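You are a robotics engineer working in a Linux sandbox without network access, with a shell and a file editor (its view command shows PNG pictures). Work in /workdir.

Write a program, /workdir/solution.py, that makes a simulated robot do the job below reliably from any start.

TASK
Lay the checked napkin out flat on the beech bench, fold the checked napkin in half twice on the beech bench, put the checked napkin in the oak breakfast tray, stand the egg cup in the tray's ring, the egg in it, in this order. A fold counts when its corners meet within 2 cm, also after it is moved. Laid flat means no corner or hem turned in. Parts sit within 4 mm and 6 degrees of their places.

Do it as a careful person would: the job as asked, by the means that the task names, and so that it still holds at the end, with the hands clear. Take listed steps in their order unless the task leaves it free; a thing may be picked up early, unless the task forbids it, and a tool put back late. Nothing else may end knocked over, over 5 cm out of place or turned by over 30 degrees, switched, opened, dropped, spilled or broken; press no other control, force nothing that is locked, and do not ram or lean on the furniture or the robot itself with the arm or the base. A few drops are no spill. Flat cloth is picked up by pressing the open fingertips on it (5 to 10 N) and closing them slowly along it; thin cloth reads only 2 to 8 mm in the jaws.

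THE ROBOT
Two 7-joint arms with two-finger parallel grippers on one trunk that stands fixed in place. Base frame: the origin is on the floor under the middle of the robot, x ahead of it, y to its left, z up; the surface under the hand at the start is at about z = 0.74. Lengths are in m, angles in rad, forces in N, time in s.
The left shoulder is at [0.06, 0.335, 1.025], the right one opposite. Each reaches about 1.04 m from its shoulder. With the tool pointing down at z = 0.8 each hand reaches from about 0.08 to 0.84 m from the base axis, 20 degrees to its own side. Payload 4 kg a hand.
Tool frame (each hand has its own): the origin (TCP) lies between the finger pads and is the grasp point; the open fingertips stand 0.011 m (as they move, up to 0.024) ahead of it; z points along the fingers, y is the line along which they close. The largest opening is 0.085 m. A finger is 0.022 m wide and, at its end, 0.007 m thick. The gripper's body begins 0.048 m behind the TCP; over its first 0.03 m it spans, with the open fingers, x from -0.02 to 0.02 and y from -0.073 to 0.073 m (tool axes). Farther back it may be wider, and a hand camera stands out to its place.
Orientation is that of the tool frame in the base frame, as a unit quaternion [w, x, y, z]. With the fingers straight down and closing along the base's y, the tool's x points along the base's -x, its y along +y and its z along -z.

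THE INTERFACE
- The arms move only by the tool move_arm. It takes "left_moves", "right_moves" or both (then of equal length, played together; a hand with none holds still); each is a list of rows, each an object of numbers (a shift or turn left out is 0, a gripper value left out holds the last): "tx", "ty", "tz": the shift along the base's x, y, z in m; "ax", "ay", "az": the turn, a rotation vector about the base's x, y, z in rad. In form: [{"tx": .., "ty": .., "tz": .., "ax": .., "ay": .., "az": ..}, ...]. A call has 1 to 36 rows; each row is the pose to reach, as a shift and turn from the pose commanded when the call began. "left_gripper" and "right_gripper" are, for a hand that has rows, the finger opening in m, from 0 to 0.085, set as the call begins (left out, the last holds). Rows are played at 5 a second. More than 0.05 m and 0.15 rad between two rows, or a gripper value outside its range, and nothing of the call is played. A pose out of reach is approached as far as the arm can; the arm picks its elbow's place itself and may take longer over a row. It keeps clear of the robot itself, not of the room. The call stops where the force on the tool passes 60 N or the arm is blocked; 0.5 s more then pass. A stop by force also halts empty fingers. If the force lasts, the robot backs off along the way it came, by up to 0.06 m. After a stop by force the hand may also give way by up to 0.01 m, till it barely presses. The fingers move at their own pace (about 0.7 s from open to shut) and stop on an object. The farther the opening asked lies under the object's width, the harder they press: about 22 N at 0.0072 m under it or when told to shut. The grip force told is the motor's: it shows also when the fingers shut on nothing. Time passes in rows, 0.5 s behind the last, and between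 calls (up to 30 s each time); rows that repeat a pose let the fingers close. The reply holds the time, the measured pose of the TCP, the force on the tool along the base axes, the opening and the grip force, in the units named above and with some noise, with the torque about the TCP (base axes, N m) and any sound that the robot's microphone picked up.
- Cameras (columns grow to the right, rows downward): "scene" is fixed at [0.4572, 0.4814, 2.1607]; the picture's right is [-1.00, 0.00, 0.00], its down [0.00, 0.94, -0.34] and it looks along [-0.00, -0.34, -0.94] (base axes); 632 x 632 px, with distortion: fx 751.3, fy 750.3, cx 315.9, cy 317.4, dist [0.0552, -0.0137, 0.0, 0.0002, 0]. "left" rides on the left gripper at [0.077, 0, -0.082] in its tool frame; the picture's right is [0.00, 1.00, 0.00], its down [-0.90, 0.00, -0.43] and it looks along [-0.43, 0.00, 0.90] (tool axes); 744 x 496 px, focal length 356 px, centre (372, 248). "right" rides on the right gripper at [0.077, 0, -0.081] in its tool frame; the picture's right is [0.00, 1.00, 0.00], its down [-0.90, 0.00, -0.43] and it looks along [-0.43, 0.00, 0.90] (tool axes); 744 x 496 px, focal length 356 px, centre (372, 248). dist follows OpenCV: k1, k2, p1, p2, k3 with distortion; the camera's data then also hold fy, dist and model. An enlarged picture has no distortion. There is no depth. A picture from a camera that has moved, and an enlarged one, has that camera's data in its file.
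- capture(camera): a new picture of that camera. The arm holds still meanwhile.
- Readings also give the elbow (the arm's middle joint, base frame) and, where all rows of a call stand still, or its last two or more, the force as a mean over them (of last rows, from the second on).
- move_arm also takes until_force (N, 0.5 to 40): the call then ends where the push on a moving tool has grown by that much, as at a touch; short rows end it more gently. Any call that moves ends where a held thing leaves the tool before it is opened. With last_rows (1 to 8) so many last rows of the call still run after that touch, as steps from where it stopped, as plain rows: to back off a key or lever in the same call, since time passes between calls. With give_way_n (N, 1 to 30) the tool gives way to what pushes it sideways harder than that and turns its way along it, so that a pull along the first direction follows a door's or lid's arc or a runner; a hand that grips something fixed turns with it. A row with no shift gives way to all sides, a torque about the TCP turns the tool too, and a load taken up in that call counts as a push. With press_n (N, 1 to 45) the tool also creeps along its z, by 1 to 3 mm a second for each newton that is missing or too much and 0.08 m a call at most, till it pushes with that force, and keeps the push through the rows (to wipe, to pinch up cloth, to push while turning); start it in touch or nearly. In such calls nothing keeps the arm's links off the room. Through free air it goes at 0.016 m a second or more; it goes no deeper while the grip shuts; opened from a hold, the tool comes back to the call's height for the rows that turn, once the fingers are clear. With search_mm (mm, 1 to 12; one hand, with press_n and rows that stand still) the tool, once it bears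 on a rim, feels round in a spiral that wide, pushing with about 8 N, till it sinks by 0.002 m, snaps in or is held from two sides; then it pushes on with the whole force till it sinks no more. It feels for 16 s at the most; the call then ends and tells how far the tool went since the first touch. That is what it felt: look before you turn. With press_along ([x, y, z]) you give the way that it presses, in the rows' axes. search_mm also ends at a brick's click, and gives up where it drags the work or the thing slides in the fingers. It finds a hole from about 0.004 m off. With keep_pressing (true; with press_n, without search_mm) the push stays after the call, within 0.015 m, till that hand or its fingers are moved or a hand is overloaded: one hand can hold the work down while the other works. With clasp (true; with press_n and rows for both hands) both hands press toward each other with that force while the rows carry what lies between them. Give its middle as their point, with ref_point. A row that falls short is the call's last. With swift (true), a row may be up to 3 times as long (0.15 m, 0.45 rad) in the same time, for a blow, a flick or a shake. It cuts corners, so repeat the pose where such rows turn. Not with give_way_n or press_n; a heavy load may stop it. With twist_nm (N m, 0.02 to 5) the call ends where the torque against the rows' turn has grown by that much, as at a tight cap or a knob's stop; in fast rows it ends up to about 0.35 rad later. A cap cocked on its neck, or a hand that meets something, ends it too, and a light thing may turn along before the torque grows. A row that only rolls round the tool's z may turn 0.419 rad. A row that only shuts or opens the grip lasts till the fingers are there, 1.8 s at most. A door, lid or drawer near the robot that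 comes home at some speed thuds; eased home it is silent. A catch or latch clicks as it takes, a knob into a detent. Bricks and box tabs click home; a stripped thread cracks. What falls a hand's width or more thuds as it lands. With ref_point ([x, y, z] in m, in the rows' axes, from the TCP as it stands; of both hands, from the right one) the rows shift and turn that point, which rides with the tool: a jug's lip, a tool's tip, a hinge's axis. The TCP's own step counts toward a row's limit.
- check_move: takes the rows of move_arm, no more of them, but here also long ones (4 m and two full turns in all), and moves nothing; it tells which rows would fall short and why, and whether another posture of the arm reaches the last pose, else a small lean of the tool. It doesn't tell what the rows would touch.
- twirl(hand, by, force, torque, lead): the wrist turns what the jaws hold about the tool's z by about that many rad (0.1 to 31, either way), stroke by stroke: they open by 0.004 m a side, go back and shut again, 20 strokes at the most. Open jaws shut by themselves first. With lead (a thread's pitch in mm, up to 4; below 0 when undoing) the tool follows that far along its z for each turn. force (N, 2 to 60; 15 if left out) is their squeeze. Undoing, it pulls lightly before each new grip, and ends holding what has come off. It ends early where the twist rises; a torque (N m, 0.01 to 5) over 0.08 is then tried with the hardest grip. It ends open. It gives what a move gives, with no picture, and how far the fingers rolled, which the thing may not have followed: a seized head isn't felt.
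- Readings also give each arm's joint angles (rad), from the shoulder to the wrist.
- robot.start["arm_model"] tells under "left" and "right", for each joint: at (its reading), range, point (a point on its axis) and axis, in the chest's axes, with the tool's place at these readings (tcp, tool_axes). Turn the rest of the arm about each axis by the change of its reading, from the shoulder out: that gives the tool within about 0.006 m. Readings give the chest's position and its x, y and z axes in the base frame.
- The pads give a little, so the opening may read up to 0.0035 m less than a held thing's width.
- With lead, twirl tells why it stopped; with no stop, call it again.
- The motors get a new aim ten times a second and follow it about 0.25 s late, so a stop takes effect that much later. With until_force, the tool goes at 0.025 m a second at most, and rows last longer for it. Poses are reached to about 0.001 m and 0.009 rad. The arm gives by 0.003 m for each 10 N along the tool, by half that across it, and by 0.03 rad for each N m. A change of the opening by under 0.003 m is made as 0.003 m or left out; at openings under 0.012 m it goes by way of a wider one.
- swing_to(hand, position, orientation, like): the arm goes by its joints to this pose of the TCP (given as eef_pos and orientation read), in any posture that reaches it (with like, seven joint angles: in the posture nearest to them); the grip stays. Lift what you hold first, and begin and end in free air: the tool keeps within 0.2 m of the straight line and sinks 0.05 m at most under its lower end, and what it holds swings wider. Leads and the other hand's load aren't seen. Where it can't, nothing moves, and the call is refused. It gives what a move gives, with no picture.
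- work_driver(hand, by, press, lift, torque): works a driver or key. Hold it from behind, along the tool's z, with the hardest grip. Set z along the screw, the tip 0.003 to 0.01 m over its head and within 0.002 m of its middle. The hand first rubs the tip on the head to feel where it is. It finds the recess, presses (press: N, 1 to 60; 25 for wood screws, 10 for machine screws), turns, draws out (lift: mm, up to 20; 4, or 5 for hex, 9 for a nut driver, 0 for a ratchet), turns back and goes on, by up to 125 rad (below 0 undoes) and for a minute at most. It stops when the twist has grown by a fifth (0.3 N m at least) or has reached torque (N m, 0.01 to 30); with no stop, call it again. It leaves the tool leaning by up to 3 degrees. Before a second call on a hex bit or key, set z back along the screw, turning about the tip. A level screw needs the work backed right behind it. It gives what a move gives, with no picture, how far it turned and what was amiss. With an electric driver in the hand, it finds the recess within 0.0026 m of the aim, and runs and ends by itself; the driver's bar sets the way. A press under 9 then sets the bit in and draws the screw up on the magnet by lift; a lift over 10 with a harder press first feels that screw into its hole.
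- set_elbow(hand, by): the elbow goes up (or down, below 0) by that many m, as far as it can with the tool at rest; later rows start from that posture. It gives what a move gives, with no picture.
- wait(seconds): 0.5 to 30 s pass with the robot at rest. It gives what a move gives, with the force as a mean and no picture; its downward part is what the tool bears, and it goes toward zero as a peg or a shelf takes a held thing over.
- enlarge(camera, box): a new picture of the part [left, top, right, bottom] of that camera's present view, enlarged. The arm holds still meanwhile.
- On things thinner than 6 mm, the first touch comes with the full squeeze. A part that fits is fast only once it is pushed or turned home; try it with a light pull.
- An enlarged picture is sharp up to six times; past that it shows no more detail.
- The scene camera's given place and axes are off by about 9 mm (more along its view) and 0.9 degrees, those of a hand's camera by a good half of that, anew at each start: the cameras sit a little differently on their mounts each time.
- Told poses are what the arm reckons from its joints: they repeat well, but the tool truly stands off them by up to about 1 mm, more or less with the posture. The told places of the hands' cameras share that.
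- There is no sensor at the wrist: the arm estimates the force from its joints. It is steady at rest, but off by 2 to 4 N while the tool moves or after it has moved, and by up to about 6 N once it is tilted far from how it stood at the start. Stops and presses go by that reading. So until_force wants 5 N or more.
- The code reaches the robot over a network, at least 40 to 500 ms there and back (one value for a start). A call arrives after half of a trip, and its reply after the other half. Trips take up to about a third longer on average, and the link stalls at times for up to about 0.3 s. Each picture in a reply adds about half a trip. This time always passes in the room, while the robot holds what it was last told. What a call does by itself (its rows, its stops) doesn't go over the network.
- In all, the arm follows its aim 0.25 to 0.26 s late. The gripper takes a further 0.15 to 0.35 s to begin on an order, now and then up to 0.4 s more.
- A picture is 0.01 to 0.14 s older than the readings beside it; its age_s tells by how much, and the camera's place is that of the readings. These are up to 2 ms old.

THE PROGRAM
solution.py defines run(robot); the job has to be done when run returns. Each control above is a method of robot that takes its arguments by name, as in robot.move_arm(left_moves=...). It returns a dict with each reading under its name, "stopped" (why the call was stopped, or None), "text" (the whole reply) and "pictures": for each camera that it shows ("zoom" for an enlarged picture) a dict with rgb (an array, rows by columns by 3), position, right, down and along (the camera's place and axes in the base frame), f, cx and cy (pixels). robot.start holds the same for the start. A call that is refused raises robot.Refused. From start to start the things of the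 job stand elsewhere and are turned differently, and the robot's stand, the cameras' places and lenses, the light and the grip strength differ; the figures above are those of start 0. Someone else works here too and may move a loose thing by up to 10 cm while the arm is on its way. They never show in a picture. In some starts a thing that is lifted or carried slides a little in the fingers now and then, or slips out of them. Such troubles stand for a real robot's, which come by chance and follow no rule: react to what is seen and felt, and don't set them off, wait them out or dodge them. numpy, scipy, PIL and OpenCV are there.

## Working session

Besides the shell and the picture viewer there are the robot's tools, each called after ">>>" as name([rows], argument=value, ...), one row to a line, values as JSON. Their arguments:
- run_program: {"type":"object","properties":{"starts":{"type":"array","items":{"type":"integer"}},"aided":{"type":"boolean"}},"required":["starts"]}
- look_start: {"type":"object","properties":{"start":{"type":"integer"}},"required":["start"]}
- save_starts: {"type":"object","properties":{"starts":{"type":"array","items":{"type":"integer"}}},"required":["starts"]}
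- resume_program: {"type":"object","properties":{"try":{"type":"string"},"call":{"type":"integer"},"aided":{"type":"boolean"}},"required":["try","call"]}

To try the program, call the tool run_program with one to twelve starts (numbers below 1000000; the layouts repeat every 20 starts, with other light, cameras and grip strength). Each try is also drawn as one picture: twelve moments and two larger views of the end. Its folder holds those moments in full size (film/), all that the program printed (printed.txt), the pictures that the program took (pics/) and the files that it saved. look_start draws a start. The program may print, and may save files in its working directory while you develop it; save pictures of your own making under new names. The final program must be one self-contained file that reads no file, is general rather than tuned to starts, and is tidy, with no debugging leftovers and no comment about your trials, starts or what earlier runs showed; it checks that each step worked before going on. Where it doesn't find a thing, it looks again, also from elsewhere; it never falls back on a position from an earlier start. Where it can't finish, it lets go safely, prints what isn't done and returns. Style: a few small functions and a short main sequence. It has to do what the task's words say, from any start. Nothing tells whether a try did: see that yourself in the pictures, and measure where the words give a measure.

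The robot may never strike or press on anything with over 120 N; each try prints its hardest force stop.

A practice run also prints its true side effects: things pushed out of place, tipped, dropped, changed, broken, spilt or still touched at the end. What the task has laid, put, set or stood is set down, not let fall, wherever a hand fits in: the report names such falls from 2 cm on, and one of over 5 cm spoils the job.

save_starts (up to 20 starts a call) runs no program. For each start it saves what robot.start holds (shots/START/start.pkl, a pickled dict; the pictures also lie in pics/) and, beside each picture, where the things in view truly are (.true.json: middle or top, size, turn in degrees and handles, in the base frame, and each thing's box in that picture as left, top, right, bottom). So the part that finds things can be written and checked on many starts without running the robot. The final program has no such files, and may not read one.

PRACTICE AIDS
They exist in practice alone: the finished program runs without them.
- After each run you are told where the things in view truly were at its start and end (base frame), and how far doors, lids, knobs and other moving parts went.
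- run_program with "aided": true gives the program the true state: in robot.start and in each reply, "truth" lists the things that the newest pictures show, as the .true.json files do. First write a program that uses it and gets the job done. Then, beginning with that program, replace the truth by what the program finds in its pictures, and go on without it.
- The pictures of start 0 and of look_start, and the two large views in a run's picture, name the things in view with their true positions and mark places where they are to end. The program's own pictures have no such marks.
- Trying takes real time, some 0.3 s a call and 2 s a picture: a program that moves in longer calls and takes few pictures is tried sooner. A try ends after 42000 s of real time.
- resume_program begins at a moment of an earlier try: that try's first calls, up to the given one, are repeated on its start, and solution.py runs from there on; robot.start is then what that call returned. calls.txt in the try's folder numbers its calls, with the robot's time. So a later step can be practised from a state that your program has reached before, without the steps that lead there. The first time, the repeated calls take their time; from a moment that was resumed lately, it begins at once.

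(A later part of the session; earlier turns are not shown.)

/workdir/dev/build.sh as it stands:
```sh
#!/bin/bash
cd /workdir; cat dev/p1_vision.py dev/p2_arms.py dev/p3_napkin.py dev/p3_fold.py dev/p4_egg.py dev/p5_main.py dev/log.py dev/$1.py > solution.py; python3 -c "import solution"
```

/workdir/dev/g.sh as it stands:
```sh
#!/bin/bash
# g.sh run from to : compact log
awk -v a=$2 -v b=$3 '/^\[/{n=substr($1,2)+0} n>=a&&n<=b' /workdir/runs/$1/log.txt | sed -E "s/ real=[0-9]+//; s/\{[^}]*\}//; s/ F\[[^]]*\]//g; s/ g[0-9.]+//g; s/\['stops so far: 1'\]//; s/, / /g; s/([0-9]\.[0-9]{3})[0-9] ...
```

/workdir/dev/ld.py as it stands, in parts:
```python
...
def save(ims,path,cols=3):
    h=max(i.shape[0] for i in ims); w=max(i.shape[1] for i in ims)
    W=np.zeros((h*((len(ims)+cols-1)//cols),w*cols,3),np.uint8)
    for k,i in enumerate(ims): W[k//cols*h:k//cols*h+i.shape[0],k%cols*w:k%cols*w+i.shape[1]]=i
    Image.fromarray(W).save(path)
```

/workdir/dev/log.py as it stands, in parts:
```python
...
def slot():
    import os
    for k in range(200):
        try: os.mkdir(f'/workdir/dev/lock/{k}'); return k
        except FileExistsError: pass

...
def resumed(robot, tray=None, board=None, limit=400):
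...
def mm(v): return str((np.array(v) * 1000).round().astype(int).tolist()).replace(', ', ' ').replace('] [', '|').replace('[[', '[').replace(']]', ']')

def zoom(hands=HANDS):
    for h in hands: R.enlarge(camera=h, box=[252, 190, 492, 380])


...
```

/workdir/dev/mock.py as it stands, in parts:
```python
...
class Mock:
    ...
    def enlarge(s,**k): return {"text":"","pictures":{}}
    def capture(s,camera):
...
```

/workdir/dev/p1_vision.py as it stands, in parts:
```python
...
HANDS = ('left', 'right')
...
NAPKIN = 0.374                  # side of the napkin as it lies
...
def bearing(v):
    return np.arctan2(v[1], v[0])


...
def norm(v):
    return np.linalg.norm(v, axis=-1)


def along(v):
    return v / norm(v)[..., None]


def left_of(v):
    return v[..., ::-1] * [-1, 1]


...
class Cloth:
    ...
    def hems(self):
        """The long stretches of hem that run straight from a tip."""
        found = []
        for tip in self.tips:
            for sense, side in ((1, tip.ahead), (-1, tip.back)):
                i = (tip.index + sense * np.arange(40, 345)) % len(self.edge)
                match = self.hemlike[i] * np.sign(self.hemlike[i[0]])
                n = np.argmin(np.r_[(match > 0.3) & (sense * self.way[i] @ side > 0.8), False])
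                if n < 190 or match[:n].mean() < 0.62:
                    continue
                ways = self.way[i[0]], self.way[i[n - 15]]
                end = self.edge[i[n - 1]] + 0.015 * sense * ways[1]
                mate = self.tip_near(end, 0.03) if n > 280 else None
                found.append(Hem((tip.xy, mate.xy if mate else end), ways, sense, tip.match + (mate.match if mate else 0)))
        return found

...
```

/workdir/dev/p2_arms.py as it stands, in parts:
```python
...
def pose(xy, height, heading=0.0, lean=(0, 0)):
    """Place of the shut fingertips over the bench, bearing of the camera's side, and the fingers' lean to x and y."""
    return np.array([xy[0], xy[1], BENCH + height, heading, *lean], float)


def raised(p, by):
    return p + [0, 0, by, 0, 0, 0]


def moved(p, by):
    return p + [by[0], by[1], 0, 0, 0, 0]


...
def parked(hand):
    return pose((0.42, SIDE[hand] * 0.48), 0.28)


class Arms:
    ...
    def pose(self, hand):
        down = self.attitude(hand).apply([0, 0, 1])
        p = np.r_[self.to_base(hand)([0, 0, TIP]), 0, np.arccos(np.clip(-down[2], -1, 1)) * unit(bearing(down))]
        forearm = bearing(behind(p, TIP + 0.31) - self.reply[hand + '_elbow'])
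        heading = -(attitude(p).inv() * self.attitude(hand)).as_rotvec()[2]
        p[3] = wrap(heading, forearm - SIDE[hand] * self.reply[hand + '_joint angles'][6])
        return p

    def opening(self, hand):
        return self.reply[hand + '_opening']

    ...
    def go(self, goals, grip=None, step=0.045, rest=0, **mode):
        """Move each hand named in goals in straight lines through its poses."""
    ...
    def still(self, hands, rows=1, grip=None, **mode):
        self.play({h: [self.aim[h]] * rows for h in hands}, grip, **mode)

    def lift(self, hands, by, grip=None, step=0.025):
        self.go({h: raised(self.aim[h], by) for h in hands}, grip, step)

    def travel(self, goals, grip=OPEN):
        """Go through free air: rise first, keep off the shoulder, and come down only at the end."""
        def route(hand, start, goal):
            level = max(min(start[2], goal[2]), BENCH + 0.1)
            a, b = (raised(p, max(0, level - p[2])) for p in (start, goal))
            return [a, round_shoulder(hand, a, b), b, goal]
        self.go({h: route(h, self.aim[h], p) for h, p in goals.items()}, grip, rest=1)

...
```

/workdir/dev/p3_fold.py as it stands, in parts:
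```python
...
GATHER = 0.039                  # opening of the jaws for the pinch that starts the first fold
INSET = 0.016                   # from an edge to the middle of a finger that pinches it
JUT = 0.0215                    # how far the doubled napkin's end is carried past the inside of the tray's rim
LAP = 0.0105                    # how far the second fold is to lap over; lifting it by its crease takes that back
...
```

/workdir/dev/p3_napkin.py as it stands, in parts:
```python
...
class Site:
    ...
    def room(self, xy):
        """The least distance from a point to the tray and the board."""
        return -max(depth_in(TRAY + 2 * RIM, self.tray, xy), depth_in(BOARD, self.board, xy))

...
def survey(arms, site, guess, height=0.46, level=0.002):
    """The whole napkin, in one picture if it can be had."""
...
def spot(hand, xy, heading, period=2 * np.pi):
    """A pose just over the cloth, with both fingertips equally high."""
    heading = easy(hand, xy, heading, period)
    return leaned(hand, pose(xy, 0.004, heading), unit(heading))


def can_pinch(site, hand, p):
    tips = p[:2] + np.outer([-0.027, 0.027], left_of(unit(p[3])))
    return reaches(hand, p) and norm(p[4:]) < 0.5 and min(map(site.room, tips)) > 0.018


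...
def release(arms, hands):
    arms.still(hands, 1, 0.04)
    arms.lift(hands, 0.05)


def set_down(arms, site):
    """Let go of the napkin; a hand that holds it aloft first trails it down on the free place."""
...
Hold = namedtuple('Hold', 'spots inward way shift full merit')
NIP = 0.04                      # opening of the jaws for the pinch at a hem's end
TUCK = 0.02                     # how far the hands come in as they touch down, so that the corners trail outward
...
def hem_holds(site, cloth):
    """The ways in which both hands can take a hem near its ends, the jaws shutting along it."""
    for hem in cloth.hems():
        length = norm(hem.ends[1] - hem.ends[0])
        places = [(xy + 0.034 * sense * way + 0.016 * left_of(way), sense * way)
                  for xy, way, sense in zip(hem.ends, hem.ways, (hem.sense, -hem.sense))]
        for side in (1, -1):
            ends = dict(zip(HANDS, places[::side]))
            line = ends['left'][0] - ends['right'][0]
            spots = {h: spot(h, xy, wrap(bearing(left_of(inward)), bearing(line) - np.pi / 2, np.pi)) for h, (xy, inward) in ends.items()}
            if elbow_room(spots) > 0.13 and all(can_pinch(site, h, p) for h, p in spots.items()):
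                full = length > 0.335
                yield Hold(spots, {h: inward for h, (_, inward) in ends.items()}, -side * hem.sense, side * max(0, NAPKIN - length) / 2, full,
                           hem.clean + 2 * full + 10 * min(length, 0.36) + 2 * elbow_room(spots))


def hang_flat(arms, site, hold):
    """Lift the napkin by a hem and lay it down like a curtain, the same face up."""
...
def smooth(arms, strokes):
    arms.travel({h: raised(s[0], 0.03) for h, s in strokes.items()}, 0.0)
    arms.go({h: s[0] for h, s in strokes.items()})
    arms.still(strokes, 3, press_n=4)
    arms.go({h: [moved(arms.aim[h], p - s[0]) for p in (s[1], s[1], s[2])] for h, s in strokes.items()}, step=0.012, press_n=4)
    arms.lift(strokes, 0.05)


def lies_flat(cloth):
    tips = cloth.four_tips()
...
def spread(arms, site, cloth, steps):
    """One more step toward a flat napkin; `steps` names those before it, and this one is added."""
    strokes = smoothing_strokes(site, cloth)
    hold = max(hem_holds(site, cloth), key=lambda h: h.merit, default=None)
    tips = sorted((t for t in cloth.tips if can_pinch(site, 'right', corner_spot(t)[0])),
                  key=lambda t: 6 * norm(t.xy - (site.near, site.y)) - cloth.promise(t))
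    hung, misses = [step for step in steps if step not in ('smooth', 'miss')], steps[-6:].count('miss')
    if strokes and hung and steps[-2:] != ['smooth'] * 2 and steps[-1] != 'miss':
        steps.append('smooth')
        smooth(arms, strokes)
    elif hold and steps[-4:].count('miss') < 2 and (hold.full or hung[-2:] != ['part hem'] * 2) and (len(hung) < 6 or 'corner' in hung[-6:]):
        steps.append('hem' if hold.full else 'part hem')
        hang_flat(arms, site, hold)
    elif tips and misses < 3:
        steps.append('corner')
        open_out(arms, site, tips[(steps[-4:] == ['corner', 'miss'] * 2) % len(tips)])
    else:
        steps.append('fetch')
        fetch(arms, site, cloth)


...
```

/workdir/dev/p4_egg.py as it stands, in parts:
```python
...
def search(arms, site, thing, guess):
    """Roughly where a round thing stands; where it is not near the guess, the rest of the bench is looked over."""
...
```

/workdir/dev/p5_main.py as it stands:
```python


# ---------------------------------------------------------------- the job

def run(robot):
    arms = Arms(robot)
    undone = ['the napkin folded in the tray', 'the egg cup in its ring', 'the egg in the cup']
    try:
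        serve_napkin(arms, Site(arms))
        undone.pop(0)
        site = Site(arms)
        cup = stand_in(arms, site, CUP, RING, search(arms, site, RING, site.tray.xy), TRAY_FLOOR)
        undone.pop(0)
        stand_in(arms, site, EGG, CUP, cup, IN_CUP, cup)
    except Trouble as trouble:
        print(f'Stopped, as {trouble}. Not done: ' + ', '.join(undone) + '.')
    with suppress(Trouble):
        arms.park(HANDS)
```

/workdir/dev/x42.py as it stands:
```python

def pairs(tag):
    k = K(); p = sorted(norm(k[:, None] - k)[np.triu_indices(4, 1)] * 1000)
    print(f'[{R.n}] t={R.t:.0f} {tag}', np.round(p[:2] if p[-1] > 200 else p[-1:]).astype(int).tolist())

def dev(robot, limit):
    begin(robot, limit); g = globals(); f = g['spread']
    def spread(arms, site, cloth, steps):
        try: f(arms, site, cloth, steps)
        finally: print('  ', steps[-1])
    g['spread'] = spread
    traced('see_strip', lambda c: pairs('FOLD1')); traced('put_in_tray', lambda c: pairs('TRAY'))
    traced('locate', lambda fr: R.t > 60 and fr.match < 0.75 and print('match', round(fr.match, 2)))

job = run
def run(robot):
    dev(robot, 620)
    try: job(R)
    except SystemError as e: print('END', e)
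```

```bash
cd /workdir; ls runs/202_start124/pics | grep png | tr '\n' ' '; python3 -c "
from PIL import Image; import glob
fs=sorted(glob.glob('runs/202_start124/pics/*zoom.png'))
ims=[Image.open(f).convert('RGB') for f in fs]; ims=[i.resize((int(i.width*400/i.height),400)) for i in ims]
W=Image.new('RGB',(sum(i.width for i in ims),400)); x=0
for i in ims: W.paste(i,(x,0)); x+=i.width
W.save('/tmp/a.png')"
```

```text
260_left.png 262_left.png 263_right.png 265_left.png 268_zoom.png 275_left.png 277_zoom.png 
```

View /tmp/a.png

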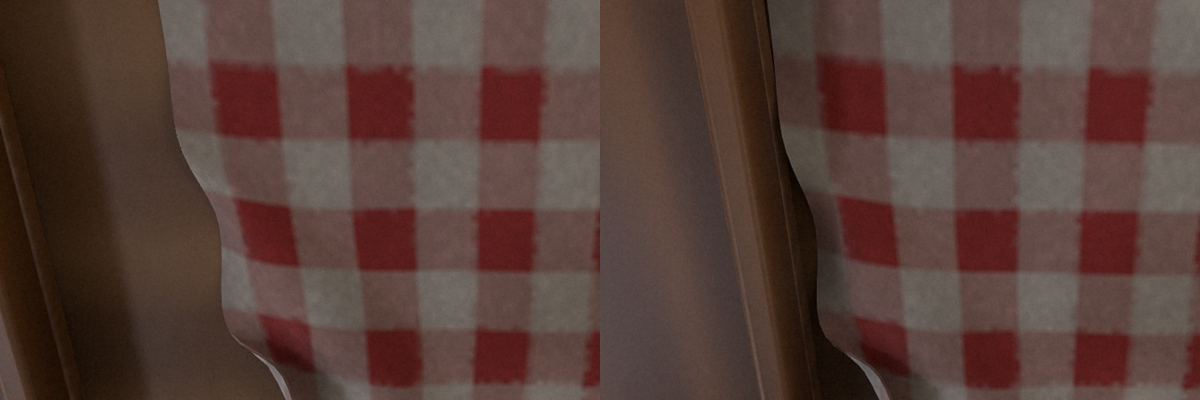

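```bash
cd /workdir; cat > dev/t13.py <<'EOF'
import glob,re,sys,numpy as np
tot=0
for d in sorted(glob.glob('/workdir/runs/*/log.txt')):
    name=d.split('/')[-2]
    if len(sys.argv)>1 and int(name[:3])<int(sys.argv[1]): continue
    L=open(d).read().split('\n')
    if not L or not re.search(r't=\d\.\d',L[0]): continue
    seq=[];hang=0;last=''
    for i,l in enumerate(L):
        m=re.match(r'\[(\d+)\] (\S*)',l)
        if m:
            last=m[2]
            if 'fold_once' in last or 'middle_spots' in last: break
            if last.endswith('drape>go'): hang+=0.5
        elif 'NAPKIN' in l and 'survey' in last:
            K=np.array(eval(l.split('NAPKIN ')[1].split(']]')[0]+']]')); o=float(l.split()[-2])
            if o<0.88: continue
            s=np.linalg.norm(K[:,:2]-np.roll(K[:,:2],1,0),axis=1)
            bad=''.join(str(j) for j in range(4) if s[j]<357 and s[(j+1)%4]<357)
            seq.append(f'{int(hang)}:{bad or "-"}')
    if seq:
        tot+=1
        if sum(not s.endswith('-') for s in seq)>=2: print(name,' '.join(seq))
print(tot)
EOF
python3 dev/t13.py
```

```text
035_start29 4:0 5:3 6:0 7:3 8:0 9:3 9:-
064_start60 2:1 2:- 2:- 3:3 3:3 3:- 4:0 5:3 5:-
064_start63 3:1 4:- 5:1 6:0123
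064_start66 5:0 6:1 6:- 6:-
064_start69 2:1 2:- 2:- 3:23 3:- 3:-
065_start100 2:0 2:0 2:- 2:- 3:- 3:-
065_start80 2:1 2:1 2:- 3:- 3:-
065_start81 2:1 3:- 4:- 5:3 5:- 5:-
065_start90 2:- 3:23 3:03 3:03 3:3 3:3 4:0123 5:3 6:03
195_start124 2:12 3:1 8:1 8:1 8:1 9:1 10:1
195_start125 8:0123 9:1 9:- 9:-
41
```

```bash
cd /workdir; cat > dev/x45.py <<'EOF'

def run(robot):
    arms, site = resumed(robot, (0.498, 0.471, 0.0), (0.413, -0.184, -0.077), limit=420); k = slot()
    def see():
        cloth = survey(arms, site, site.middle); print('FLAT' if lies_flat(cloth) else '', mm(K())); return cloth
    cloth = see()
    inward = along(np.array([1., -1])); tip = K()[1][:2]
    anchor = spot('right', np.array([0.41, -0.03]), 0, np.pi)
    at = lambda d, h: raised(spot('left', tip + d * inward, bearing(left_of(inward)), np.pi), h - 0.004)
    if k == 0:
        arms.travel({'left': at(-0.003, 0.04), 'right': parked('right')}, 0.03)
        arms.go({'left': at(-0.003, 0.007)}); arms.still(['left'], 3, 0.0); print(arms.opening('left'))
        arms.go({'left': [at(-0.003, 0.05), pose(site.middle, 0.5, arms.aim['left'][3], (0.4, 0))]}, rest=3); print(arms.opening('left'))
        arms.go({'left': [pose(site.middle + (0.14, -0.1), 0.47, arms.aim['left'][3], (0.4, 0)), pose(site.middle + (-0.14, 0.1), 0.012, arms.aim['left'][3])]})
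        release(arms, ['left'])
    if k == 1:
        arms.travel({'left': at(0.02, 0.04), 'right': raised(anchor, 0.03)}, 0.0)
        arms.go({'left': at(0.02, 0.005), 'right': anchor})
        arms.still(['right'], 3, press_n=10, keep_pressing=True)
        arms.go({'left': at(-0.022, 0.005)}, step=0.01); R.capture(camera='scene'); print(mm(K()[1]))
        arms.still(['left'], 3, press_n=5); R.capture(camera='scene'); print(mm(K()[1]))
        arms.go({'left': moved(arms.aim['left'], np.array([-0.01, 0.025]))}, step=0.01, press_n=5); R.capture(camera='scene'); print(mm(K()[1]))
        arms.lift(HANDS, 0.05, 0.02)
    cloth = see()
    arms.travel({'left': pose(K()[1][:2] - (0.045, 0.02), 0.06), 'right': parked('right')}); R.enlarge(camera='left', box=[220, 20, 520, 240])
EOF
dev/build.sh x45; rm -rf dev/lock; mkdir dev/lock
```

```text
(no output)
```

>>> resume_program(try="201_start124", call=214, aided=true)

```text
start 124: the program ran to its end; ended at 567 s after 16 calls; force stops 0; side effects: none; picture: runs/203_start124/film.png
truly, at the start (base frame, m): checked napkin middle [0.65, -0.148, 0.761], its own corners [[0.682, -0.119, 0.741], [0.749, -0.198, 0.747], [0.635, -0.221, 0.764], [0.526, -0.049, 0.743]], 21% lying open; beech bench top [0.685, 0.29, 0.74], turned -90.0 degrees; oak breakfast tray top [0.543, 0.47, 0.746], turned -90.0 degrees; egg cup middle [0.408, -0.234, 0.771], turned -5.0 degrees; boiled egg middle [0.366, -0.156, 0.777], turned -52.0 degrees; egg board middle [0.411, -0.189, 0.752], turned -5.0 degrees; oak breakfast tray middle [0.505, 0.47, 0.751], turned -90.0 degrees
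truly, at the end (base frame, m): checked napkin middle [0.573, 0.127, 0.752], its own corners [[0.565, 0.118, 0.741], [0.369, 0.243, 0.754], [0.501, 0.161, 0.741], [0.668, 0.07, 0.741]], 48% lying open; beech bench top [0.685, 0.29, 0.74], turned -90.0 degrees; oak breakfast tray top [0.543, 0.47, 0.746], turned -90.0 degrees; egg cup middle [0.408, -0.234, 0.771], turned -5.0 degrees; boiled egg middle [0.366, -0.156, 0.777], turned -52.0 degrees; oak breakfast tray middle [0.505, 0.47, 0.751], turned -90.0 degrees; egg board middle [0.411, -0.189, 0.752], turned -5.0 degrees
[5] t=538 seen 0.86  [393 -71 745|414 278 759|678 309 741|676 -50 743]
0.0015
0.0015
[14] t=562 seen 0.49  [565 118 741|369 243 754|501 161 741|668 70 741]
```

>>> resume_program(try="201_start124", call=214, aided=true)

```text
start 124: the program ran to its end; ended at 563 s after 19 calls; force stops 0; side effects: none; picture: runs/204_start124/film.png
truly, at the start (base frame, m): checked napkin middle [0.65, -0.148, 0.761], its own corners [[0.682, -0.119, 0.741], [0.749, -0.198, 0.747], [0.635, -0.221, 0.764], [0.526, -0.049, 0.743]], 21% lying open; beech bench top [0.685, 0.29, 0.74], turned -90.0 degrees; oak breakfast tray top [0.543, 0.47, 0.746], turned -90.0 degrees; egg cup middle [0.408, -0.234, 0.771], turned -5.0 degrees; boiled egg middle [0.366, -0.156, 0.777], turned -52.0 degrees; egg board middle [0.411, -0.189, 0.752], turned -5.0 degrees; oak breakfast tray middle [0.505, 0.47, 0.751], turned -90.0 degrees
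truly, at the end (base frame, m): checked napkin middle [0.569, 0.12, 0.742], its own corners [[0.392, -0.069, 0.744], [0.396, 0.296, 0.75], [0.676, 0.309, 0.741], [0.674, -0.046, 0.743]], 84% lying open; beech bench top [0.685, 0.29, 0.74], turned -90.0 degrees; oak breakfast tray top [0.543, 0.47, 0.746], turned -90.0 degrees; egg cup middle [0.408, -0.234, 0.771], turned -5.0 degrees; boiled egg middle [0.366, -0.156, 0.777], turned -52.0 degrees; oak breakfast tray middle [0.505, 0.47, 0.751], turned -90.0 degrees; egg board middle [0.411, -0.189, 0.752], turned -5.0 degrees
[5] t=538 seen 0.86  [393 -71 745|414 278 759|678 309 741|676 -50 743]
[399 300 743]
[399 300 740]
[394 315 740]
[17] t=559 seen 0.85 m0.12 [369 298 370 324] h-0.23  [392 -69 744|396 296 750|676 309 741|674 -46 743]
```

```bash
cd /workdir; python3 -c "
from PIL import Image; import glob
fs=sorted(glob.glob('runs/20[34]_start124/pics/*zoom.png'))
ims=[Image.open(f).convert('RGB') for f in fs]; ims=[i.resize((int(i.width*300/i.height),300)) for i in ims]
W=Image.new('RGB',(sum(i.width for i in ims),300)); x=0
for i in ims: W.paste(i,(x,0)); x+=i.width
W.save('/tmp/a.png')"
```

```text
(no output)
```

View /tmp/a.png

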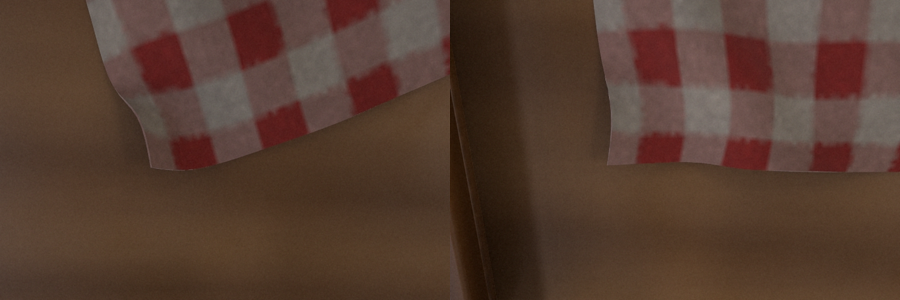

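```bash
cd /workdir; python3 - <<'EOF'
import re
p='dev/p3_napkin.py'; s=open(p).read()
s=s.replace("""    arms.lift(strokes, 0.05)


def lies_flat""","""    arms.lift(strokes, 0.05, 0.02)


def dog_ear(cloth):
    \"\"\"Where a corner is lacking from a napkin that otherwise lies flat; None if that is not how it lies.\"\"\"
    gap, *corner = max((norm(cloth.edge - xy).min(), *xy) for xy in cloth.box())
    return np.array(corner) if gap > 0.011 and cloth.area > 0.95 * NAPKIN ** 2 else None


def sweep(arms, site, cloth, far):
    \"\"\"Brush the two near or the two far corners outward, and press them flat.\"\"\"
    box = cloth.box()
    corners, way = dict(zip(HANDS, box[:1:-1] if far else box[:2])), along(box[0] - box[3] if far else box[3] - box[0])
    across = {h: along(sum(corners.values()) / 2 - xy) for h, xy in corners.items()}
    strokes = {h: [raised(spot(h, xy + d * (way + across[h]), bearing(way - across[h]), np.pi), 0.001) for d in (0.044, 0.011)]
               for h, xy in corners.items()}
    if min(site.room(s[1][:2]) for s in strokes.values()) < 0.022:
        return
    arms.travel({h: raised(s[0], 0.03) for h, s in strokes.items()}, 0.0)
    arms.go(strokes, step=0.01)
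    arms.still(HANDS, 5, press_n=6)
    arms.go({h: moved(arms.aim[h], -0.007 * across[h]) for h in HANDS}, step=0.002, rest=4, press_n=6)
    arms.lift(HANDS, 0.05, 0.02)


def iron(arms, site, cloth):
    \"\"\"Press out a creased corner; if it lies underneath, turn the napkin over to get at it.\"\"\"
    ear = dog_ear(cloth)
    sweep(arms, site, cloth, ear[0] > cloth.centre[0])
    cloth = survey(arms, site, site.middle)
    hold = max(hem_holds(site, cloth), key=lambda h: h.merit + 10 * min(norm(p[:2] - ear) for p in h.spots.values()), default=None)
    if hold and dog_ear(cloth) is not None:
        hang_flat(arms, site, hold._replace(way=-hold.way))
        sweep(arms, site, survey(arms, site, site.middle), hold.way > 0)


def lies_flat""")
s=s.replace("""    if strokes and hung and steps[-2:] != ['smooth'] * 2 and steps[-1] != 'miss':
""","""    if dog_ear(cloth) is not None and hung[-2:] == ['hem'] * 2 and (steps[-1] == 'smooth' or not strokes):
        steps.append('iron')
        iron(arms, site, cloth)
    elif strokes and hung and steps[-2:] != ['smooth'] * 2 and steps[-1] != 'miss':
""")
open(p,'w').write(s)
p='dev/p1_vision.py'; s=open(p).read()
s=s.replace("sense, tip.match + (mate.match if mate else 0)))","sense, tip.match + (0.9 * mate.match if mate else 0)))")
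open(p,'w').write(s)
EOF
cat > dev/x46.py <<'EOF'

def run(robot):
    arms, site = resumed(robot, (0.498, 0.471, 0.0), (0.413, -0.184, -0.077), limit=300)
    steps = ['corner', 'hem', 'hem', 'smooth']
    for _ in range(6):
        cloth = survey(arms, site, site.middle)
        if lies_flat(cloth): print('FLAT', mm(K())); break
        try: spread(arms, site, cloth, steps)
        except Trouble as e: print(e); steps.append('miss'); set_down(arms, site)
        print(steps[-1])
EOF
dev/build.sh x46
```

```text
(no output)
```

>>> resume_program(try="195_start124", call=192, aided=true)

```text
start 124: the program ran to its end; ended at 785 s after 118 calls; force stops 0; side effects: none; picture: runs/205_start124/film.png
truly, at the start (base frame, m): checked napkin middle [0.65, -0.148, 0.761], its own corners [[0.682, -0.119, 0.741], [0.749, -0.198, 0.747], [0.635, -0.221, 0.764], [0.526, -0.049, 0.743]], 21% lying open; beech bench top [0.685, 0.29, 0.74], turned -90.0 degrees; oak breakfast tray top [0.543, 0.47, 0.746], turned -90.0 degrees; egg cup middle [0.408, -0.234, 0.771], turned -5.0 degrees; boiled egg middle [0.366, -0.156, 0.777], turned -52.0 degrees; egg board middle [0.411, -0.189, 0.752], turned -5.0 degrees; oak breakfast tray middle [0.505, 0.47, 0.751], turned -90.0 degrees
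truly, at the end (base frame, m): checked napkin middle [0.591, 0.039, 0.745], its own corners [[0.497, 0.098, 0.741], [0.675, -0.191, 0.757], [0.388, -0.013, 0.741], [0.577, 0.199, 0.741]], 58% lying open; beech bench top [0.685, 0.29, 0.74], turned -90.0 degrees; oak breakfast tray top [0.543, 0.47, 0.746], turned -90.0 degrees; egg cup middle [0.408, -0.234, 0.771], turned -5.0 degrees; boiled egg middle [0.366, -0.156, 0.777], turned -52.0 degrees; oak breakfast tray middle [0.505, 0.47, 0.751], turned -90.0 degrees; egg board middle [0.411, -0.189, 0.752], turned -5.0 degrees
[6] t=495 seen 0.99 m0.16 [372 375 344 377] h0.11 | 0.99 [374 343 345 370] 0.749 [13] t=514 seen 0.99 m0.15 [373 375 345 379] h0.06 | 0.98 [374 345 346 370] 0.749 [29] t=554 seen 0.86 iron
[31] t=556 seen 0.86 part hem
[47] t=604 seen 0.69 part hem
[63] t=643 seen 0.81 hem
[79] t=682 seen 0.80 corner
[105] t=756 seen 0.61   [112] ['pinch', 'lift', 'go'] stopped in row 3 (left hand): the held thing left the tool; the comman []
stopped in row 3 (left hand): the held thing left the tool; the commanded pose is now the measured one
miss
```

```bash
cd /workdir; N=1,9 SZ=300 python3 dev/sv.py 4 0.3 survey 205_start124; dev/g.sh 205_start124 29 46 190
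```

```text
[29] survey>look_at>look t=553.7   
      NAPKIN [[396 -81 744] [410 270 758] [677 307 741] [678 -51 744]] 0.85 0.758
[30] look_at>travel>go t=556.2   l [0.438 0.129 1.222] o0.085 q7 -0.698 | r [0.419 -0.48 1.043] o0.085 q7 0.272
      NAPKIN [[396 -81 744] [410 270 758] [677 307 741] [678 -51 744]] 0.85 0.758
[31] survey>look_at>look t=556.2   
      NAPKIN [[396 -81 744] [410 270 758] [677 307 741] [678 -51 744]] 0.85 0.758
[32] pinch>travel>go t=562.2   l [0.696 0.274 0.797] o0.04 q7 -0.22 | r [0.691 0.039 0.797] o0.040 q7 -0.648
      NAPKIN [[396 -81 744] [410 270 758] [677 307 741] [678 -51 744]] 0.85 0.758
[33] hang_flat>pinch>go t=564.0   l [0.697 0.274 0.769] o0.04 q7 -0.232 | r [0.693 0.039 0.770] o0.040 q7 -0.639
      NAPKIN [[396 -81 744] [410 270 758] [674 305 741] [678 -51 744]] 0.85 0.758
[34] pinch>shut>still t=565.7   l [0.698 0.274 0.764] o0.040 q7 -0.232 | r [0.694 0.040 0.765] o0.040 q7 -0.635
      NAPKIN [[396 -81 744] [410 271 758] [675 305 743] [678 -51 744]] 0.85 0.758
[35] hang_flat>pinch>shut t=567.4   l [0.698 0.268 0.765] o0.026 q7 -0.243 | r [0.695 0.046 0.767] o0.025 q7 -0.63
      NAPKIN [[400 -82 744] [411 271 759] [674 291 743] [681 -37 745]] 0.83 0.759
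[36] hang_flat>pinch>shut t=569.1   l [0.698 0.262 0.766] o0.012 q7 -0.257 | r [0.696 0.052 0.767] o0.013 q7 -0.623
      NAPKIN [[409 -83 744] [415 269 758] [673 276 744] [687 -26 745]] 0.8 0.758
[37] hang_flat>pinch>shut t=570.4   l [0.697 0.256 0.766] o0.004 q7 -0.267 | r [0.696 0.059 0.767] o0.003 q7 -0.634
      NAPKIN [[421 -88 744] [417 265 758] [671 271 741] [693 -9 747]] 0.78 0.76
[38] pinch>lift>go t=573.1   l [0.694 0.255 0.788] o0.002 q7 -0.255 | r [0.692 0.058 0.785] o0.002 q7 -0.653
      NAPKIN [[425 -88 744] [418 264 758] [670 268 757] [694 -9 751]] 0.77 0.779
[39] hang_flat>drape>go t=578.7   l [0.241 0.264 1.153] o0.002 q7 0.197 | r [0.241 0.070 1.153] o0.002 q7 -1.267
      NAPKIN [[286 90 786] [217 282 816] [216 276 1121] [228 57 1053]] 0.12 1.144
[40] hang_flat>drape>go t=584.5   l [0.651 0.265 0.784] o0.002 q7 -0.286 | r [0.651 0.070 0.784] o0.002 q7 -0.668
      NAPKIN [[370 80 742] [364 278 759] [627 278 752] [625 14 756]] 0.64 0.775
[41] spread>hang_flat>go t=586.5   l [0.679 0.244 0.767] o0.002 q7 -0.283 | r [0.678 0.089 0.768] o0.002 q7 -0.67
      NAPKIN [[405 75 742] [397 273 759] [656 261 741] [651 43 762]] 0.61 0.772
[42] hang_flat>unpinch>still t=588.2   l [0.680 0.244 0.766] o0.002 q7 -0.281 | r [0.679 0.090 0.767] o0.002 q7 -0.668
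      NAPKIN [[410 73 742] [398 270 759] [657 261 741] [656 41 761]] 0.61 0.772
[43] spread>hang_flat>unpinch t=590.6   l [0.688 0.271 0.766] o0.020 q7 -0.225 | r [0.685 0.062 0.766] o0.021 q7 -0.651
      NAPKIN [[412 74 741] [402 270 759] [666 295 742] [662 14 759]] 0.65 0.768
[44] spread>hang_flat>unpinch t=597.0   l [0.696 0.298 0.764] o0.041 q7 -0.168 | r [0.688 0.034 0.764] o0.042 q7 -0.627
      NAPKIN [[413 75 741] [405 272 760] [677 323 741] [659 -3 759]] 0.68 0.77
[45] unpinch>lift>go t=598.5   l [0.696 0.302 0.809] o0.040 q7 -0.148 | r [0.688 0.031 0.810] o0.040 q7 -0.614
      NAPKIN [[413 75 741] [405 272 760] [675 314 741] [658 -7 757]] 0.68 0.773
[46] look_at>travel>go t=603.7   l [0.438 0.131 1.223] o0.085 q7 -0.67 | r [0.420 -0.480 1.044] o0.084 q7 0.293
      NAPKIN [[413 75 741] [405 272 760] [675 314 741] [658 -7 757]] 0.68 0.773
```

View /tmp/a.png

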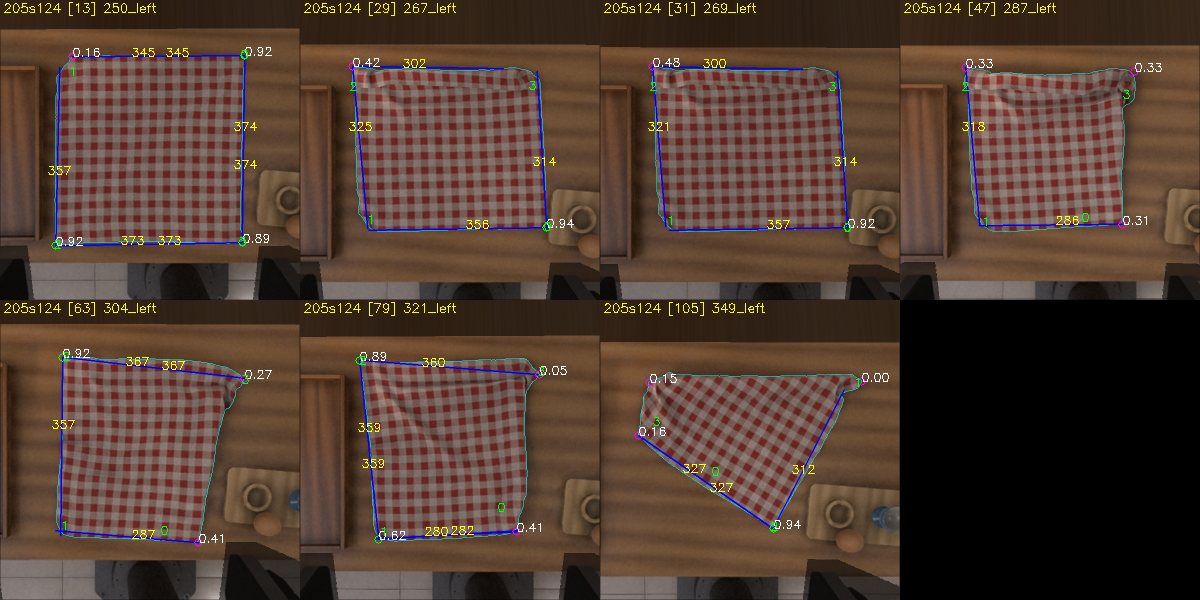

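```bash
cd /workdir; python3 - <<'EOF'
p='dev/p3_napkin.py'; s=open(p).read()
s=s.replace("""def can_pinch(site, hand, p):
""","""def with_room(site, xy, inward, room):
    \"\"\"The point, moved inward by up to 3 cm where it would have less room than this.\"\"\"
    return next((q for q in xy + np.arange(0, 0.031, 0.003)[:, None] * inward if site.room(q) > room), xy)


def can_pinch(site, hand, p):
""")
s=s.replace("""        places = [(xy + 0.034 * sense * way + 0.016 * left_of(way), sense * way)
                  for xy, way, sense in zip(hem.ends, hem.ways, (hem.sense, -hem.sense))]
""","""        places = [(with_room(site, xy + 0.007 * sense * way + INSET * left_of(way), sense * way, 0.02) + 0.027 * sense * way, sense * way)
                  for xy, way, sense in zip(hem.ends, hem.ways, (hem.sense, -hem.sense))]
""")
s=s.replace("""NIP = 0.04  ""","""INSET = 0.016                   # from an edge to the middle of a finger that pinches it
NIP = 0.04  """)
s=s.replace("""    strokes = {h: [raised(spot(h, xy + d * (way + across[h]), bearing(way - across[h]), np.pi), 0.001) for d in (0.044, 0.011)]
               for h, xy in corners.items()}
    if min(site.room(s[1][:2]) for s in strokes.values()) < 0.022:
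        return
""","""    strokes = {h: [raised(spot(h, with_room(site, xy + d * (way + across[h]), across[h], 0.022), bearing(way - across[h]), np.pi), 0.001)
                   for d in (0.044, 0.011)] for h, xy in corners.items()}
""")
open(p,'w').write(s)
p='dev/p3_fold.py'; s=open(p).read()
s=s.replace("""INSET = 0.016                   # from an edge to the middle of a finger that pinches it
""","")
open(p,'w').write(s)
EOF
cat > dev/x46.py <<'EOF'

def run(robot):
    arms, site = resumed(robot, (0.498, 0.471, 0.0), (0.413, -0.184, -0.077), limit=300)
    steps = ['corner', 'hem', 'hem', 'smooth', 'iron']
    sweep(arms, site, survey(arms, site, site.middle), False)
    for _ in range(4):
        cloth = survey(arms, site, site.middle); print(mm(K()))
        if lies_flat(cloth): print('FLAT'); break
        try: spread(arms, site, cloth, steps)
        except Trouble as e: print(e); steps.append('miss'); set_down(arms, site)
        print(steps[-1])
EOF
dev/build.sh x46; sed -n 218,223p runs/205_start124/calls.txt
```

```text
218 547.3 s move_arm
219 549.2 s move_arm
220 553.7 s move_arm
221 554.0 s capture
222 556.2 s move_arm
223 556.5 s capture
```

>>> resume_program(try="205_start124", call=221, aided=true)

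```text
start 124: the program ran to its end; ended at 636 s after 35 calls; force stops 0; side effects: none; picture: runs/206_start124/film.png
truly, at the start (base frame, m): checked napkin middle [0.65, -0.148, 0.761], its own corners [[0.682, -0.119, 0.741], [0.749, -0.198, 0.747], [0.635, -0.221, 0.764], [0.526, -0.049, 0.743]], 21% lying open; beech bench top [0.685, 0.29, 0.74], turned -90.0 degrees; oak breakfast tray top [0.543, 0.47, 0.746], turned -90.0 degrees; egg cup middle [0.408, -0.234, 0.771], turned -5.0 degrees; boiled egg middle [0.366, -0.156, 0.777], turned -52.0 degrees; egg board middle [0.411, -0.189, 0.752], turned -5.0 degrees; oak breakfast tray middle [0.505, 0.47, 0.751], turned -90.0 degrees
truly, at the end (base frame, m): checked napkin middle [0.519, 0.122, 0.741], its own corners [[0.331, -0.06, 0.745], [0.335, 0.307, 0.746], [0.705, 0.309, 0.745], [0.702, -0.064, 0.741]], 99% lying open; beech bench top [0.685, 0.29, 0.74], turned -90.0 degrees; oak breakfast tray top [0.543, 0.47, 0.746], turned -90.0 degrees; egg cup middle [0.408, -0.234, 0.771], turned -5.0 degrees; boiled egg middle [0.366, -0.156, 0.777], turned -52.0 degrees; egg board middle [0.411, -0.189, 0.752], turned -5.0 degrees
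[5] t=559 seen 0.86 [12] t=579 seen 0.86 [397 -85 743|393 288 754|675 305 741|678 -51 744]
hem
[28] t=618 seen 0.98 m0.73 [373 369 369 374] h0.89 | 0.97 [364 370 369 367] 0.753 [329 -60 745|331 310 745|700 314 746|693 -53 741]
smooth
[35] t=636 seen 1.00 m0.81 [370 375 374 374] h0.91 | 0.99 [371 367 370 373] 0.749 [331 -60 745|335 307 746|705 309 745|702 -64 741]
FLAT
```

```bash
cd /workdir; sed -i 's/dev(robot, 620)/dev(robot, 700)/' dev/x42.py; dev/build.sh x42
```

```text
(no output)
```

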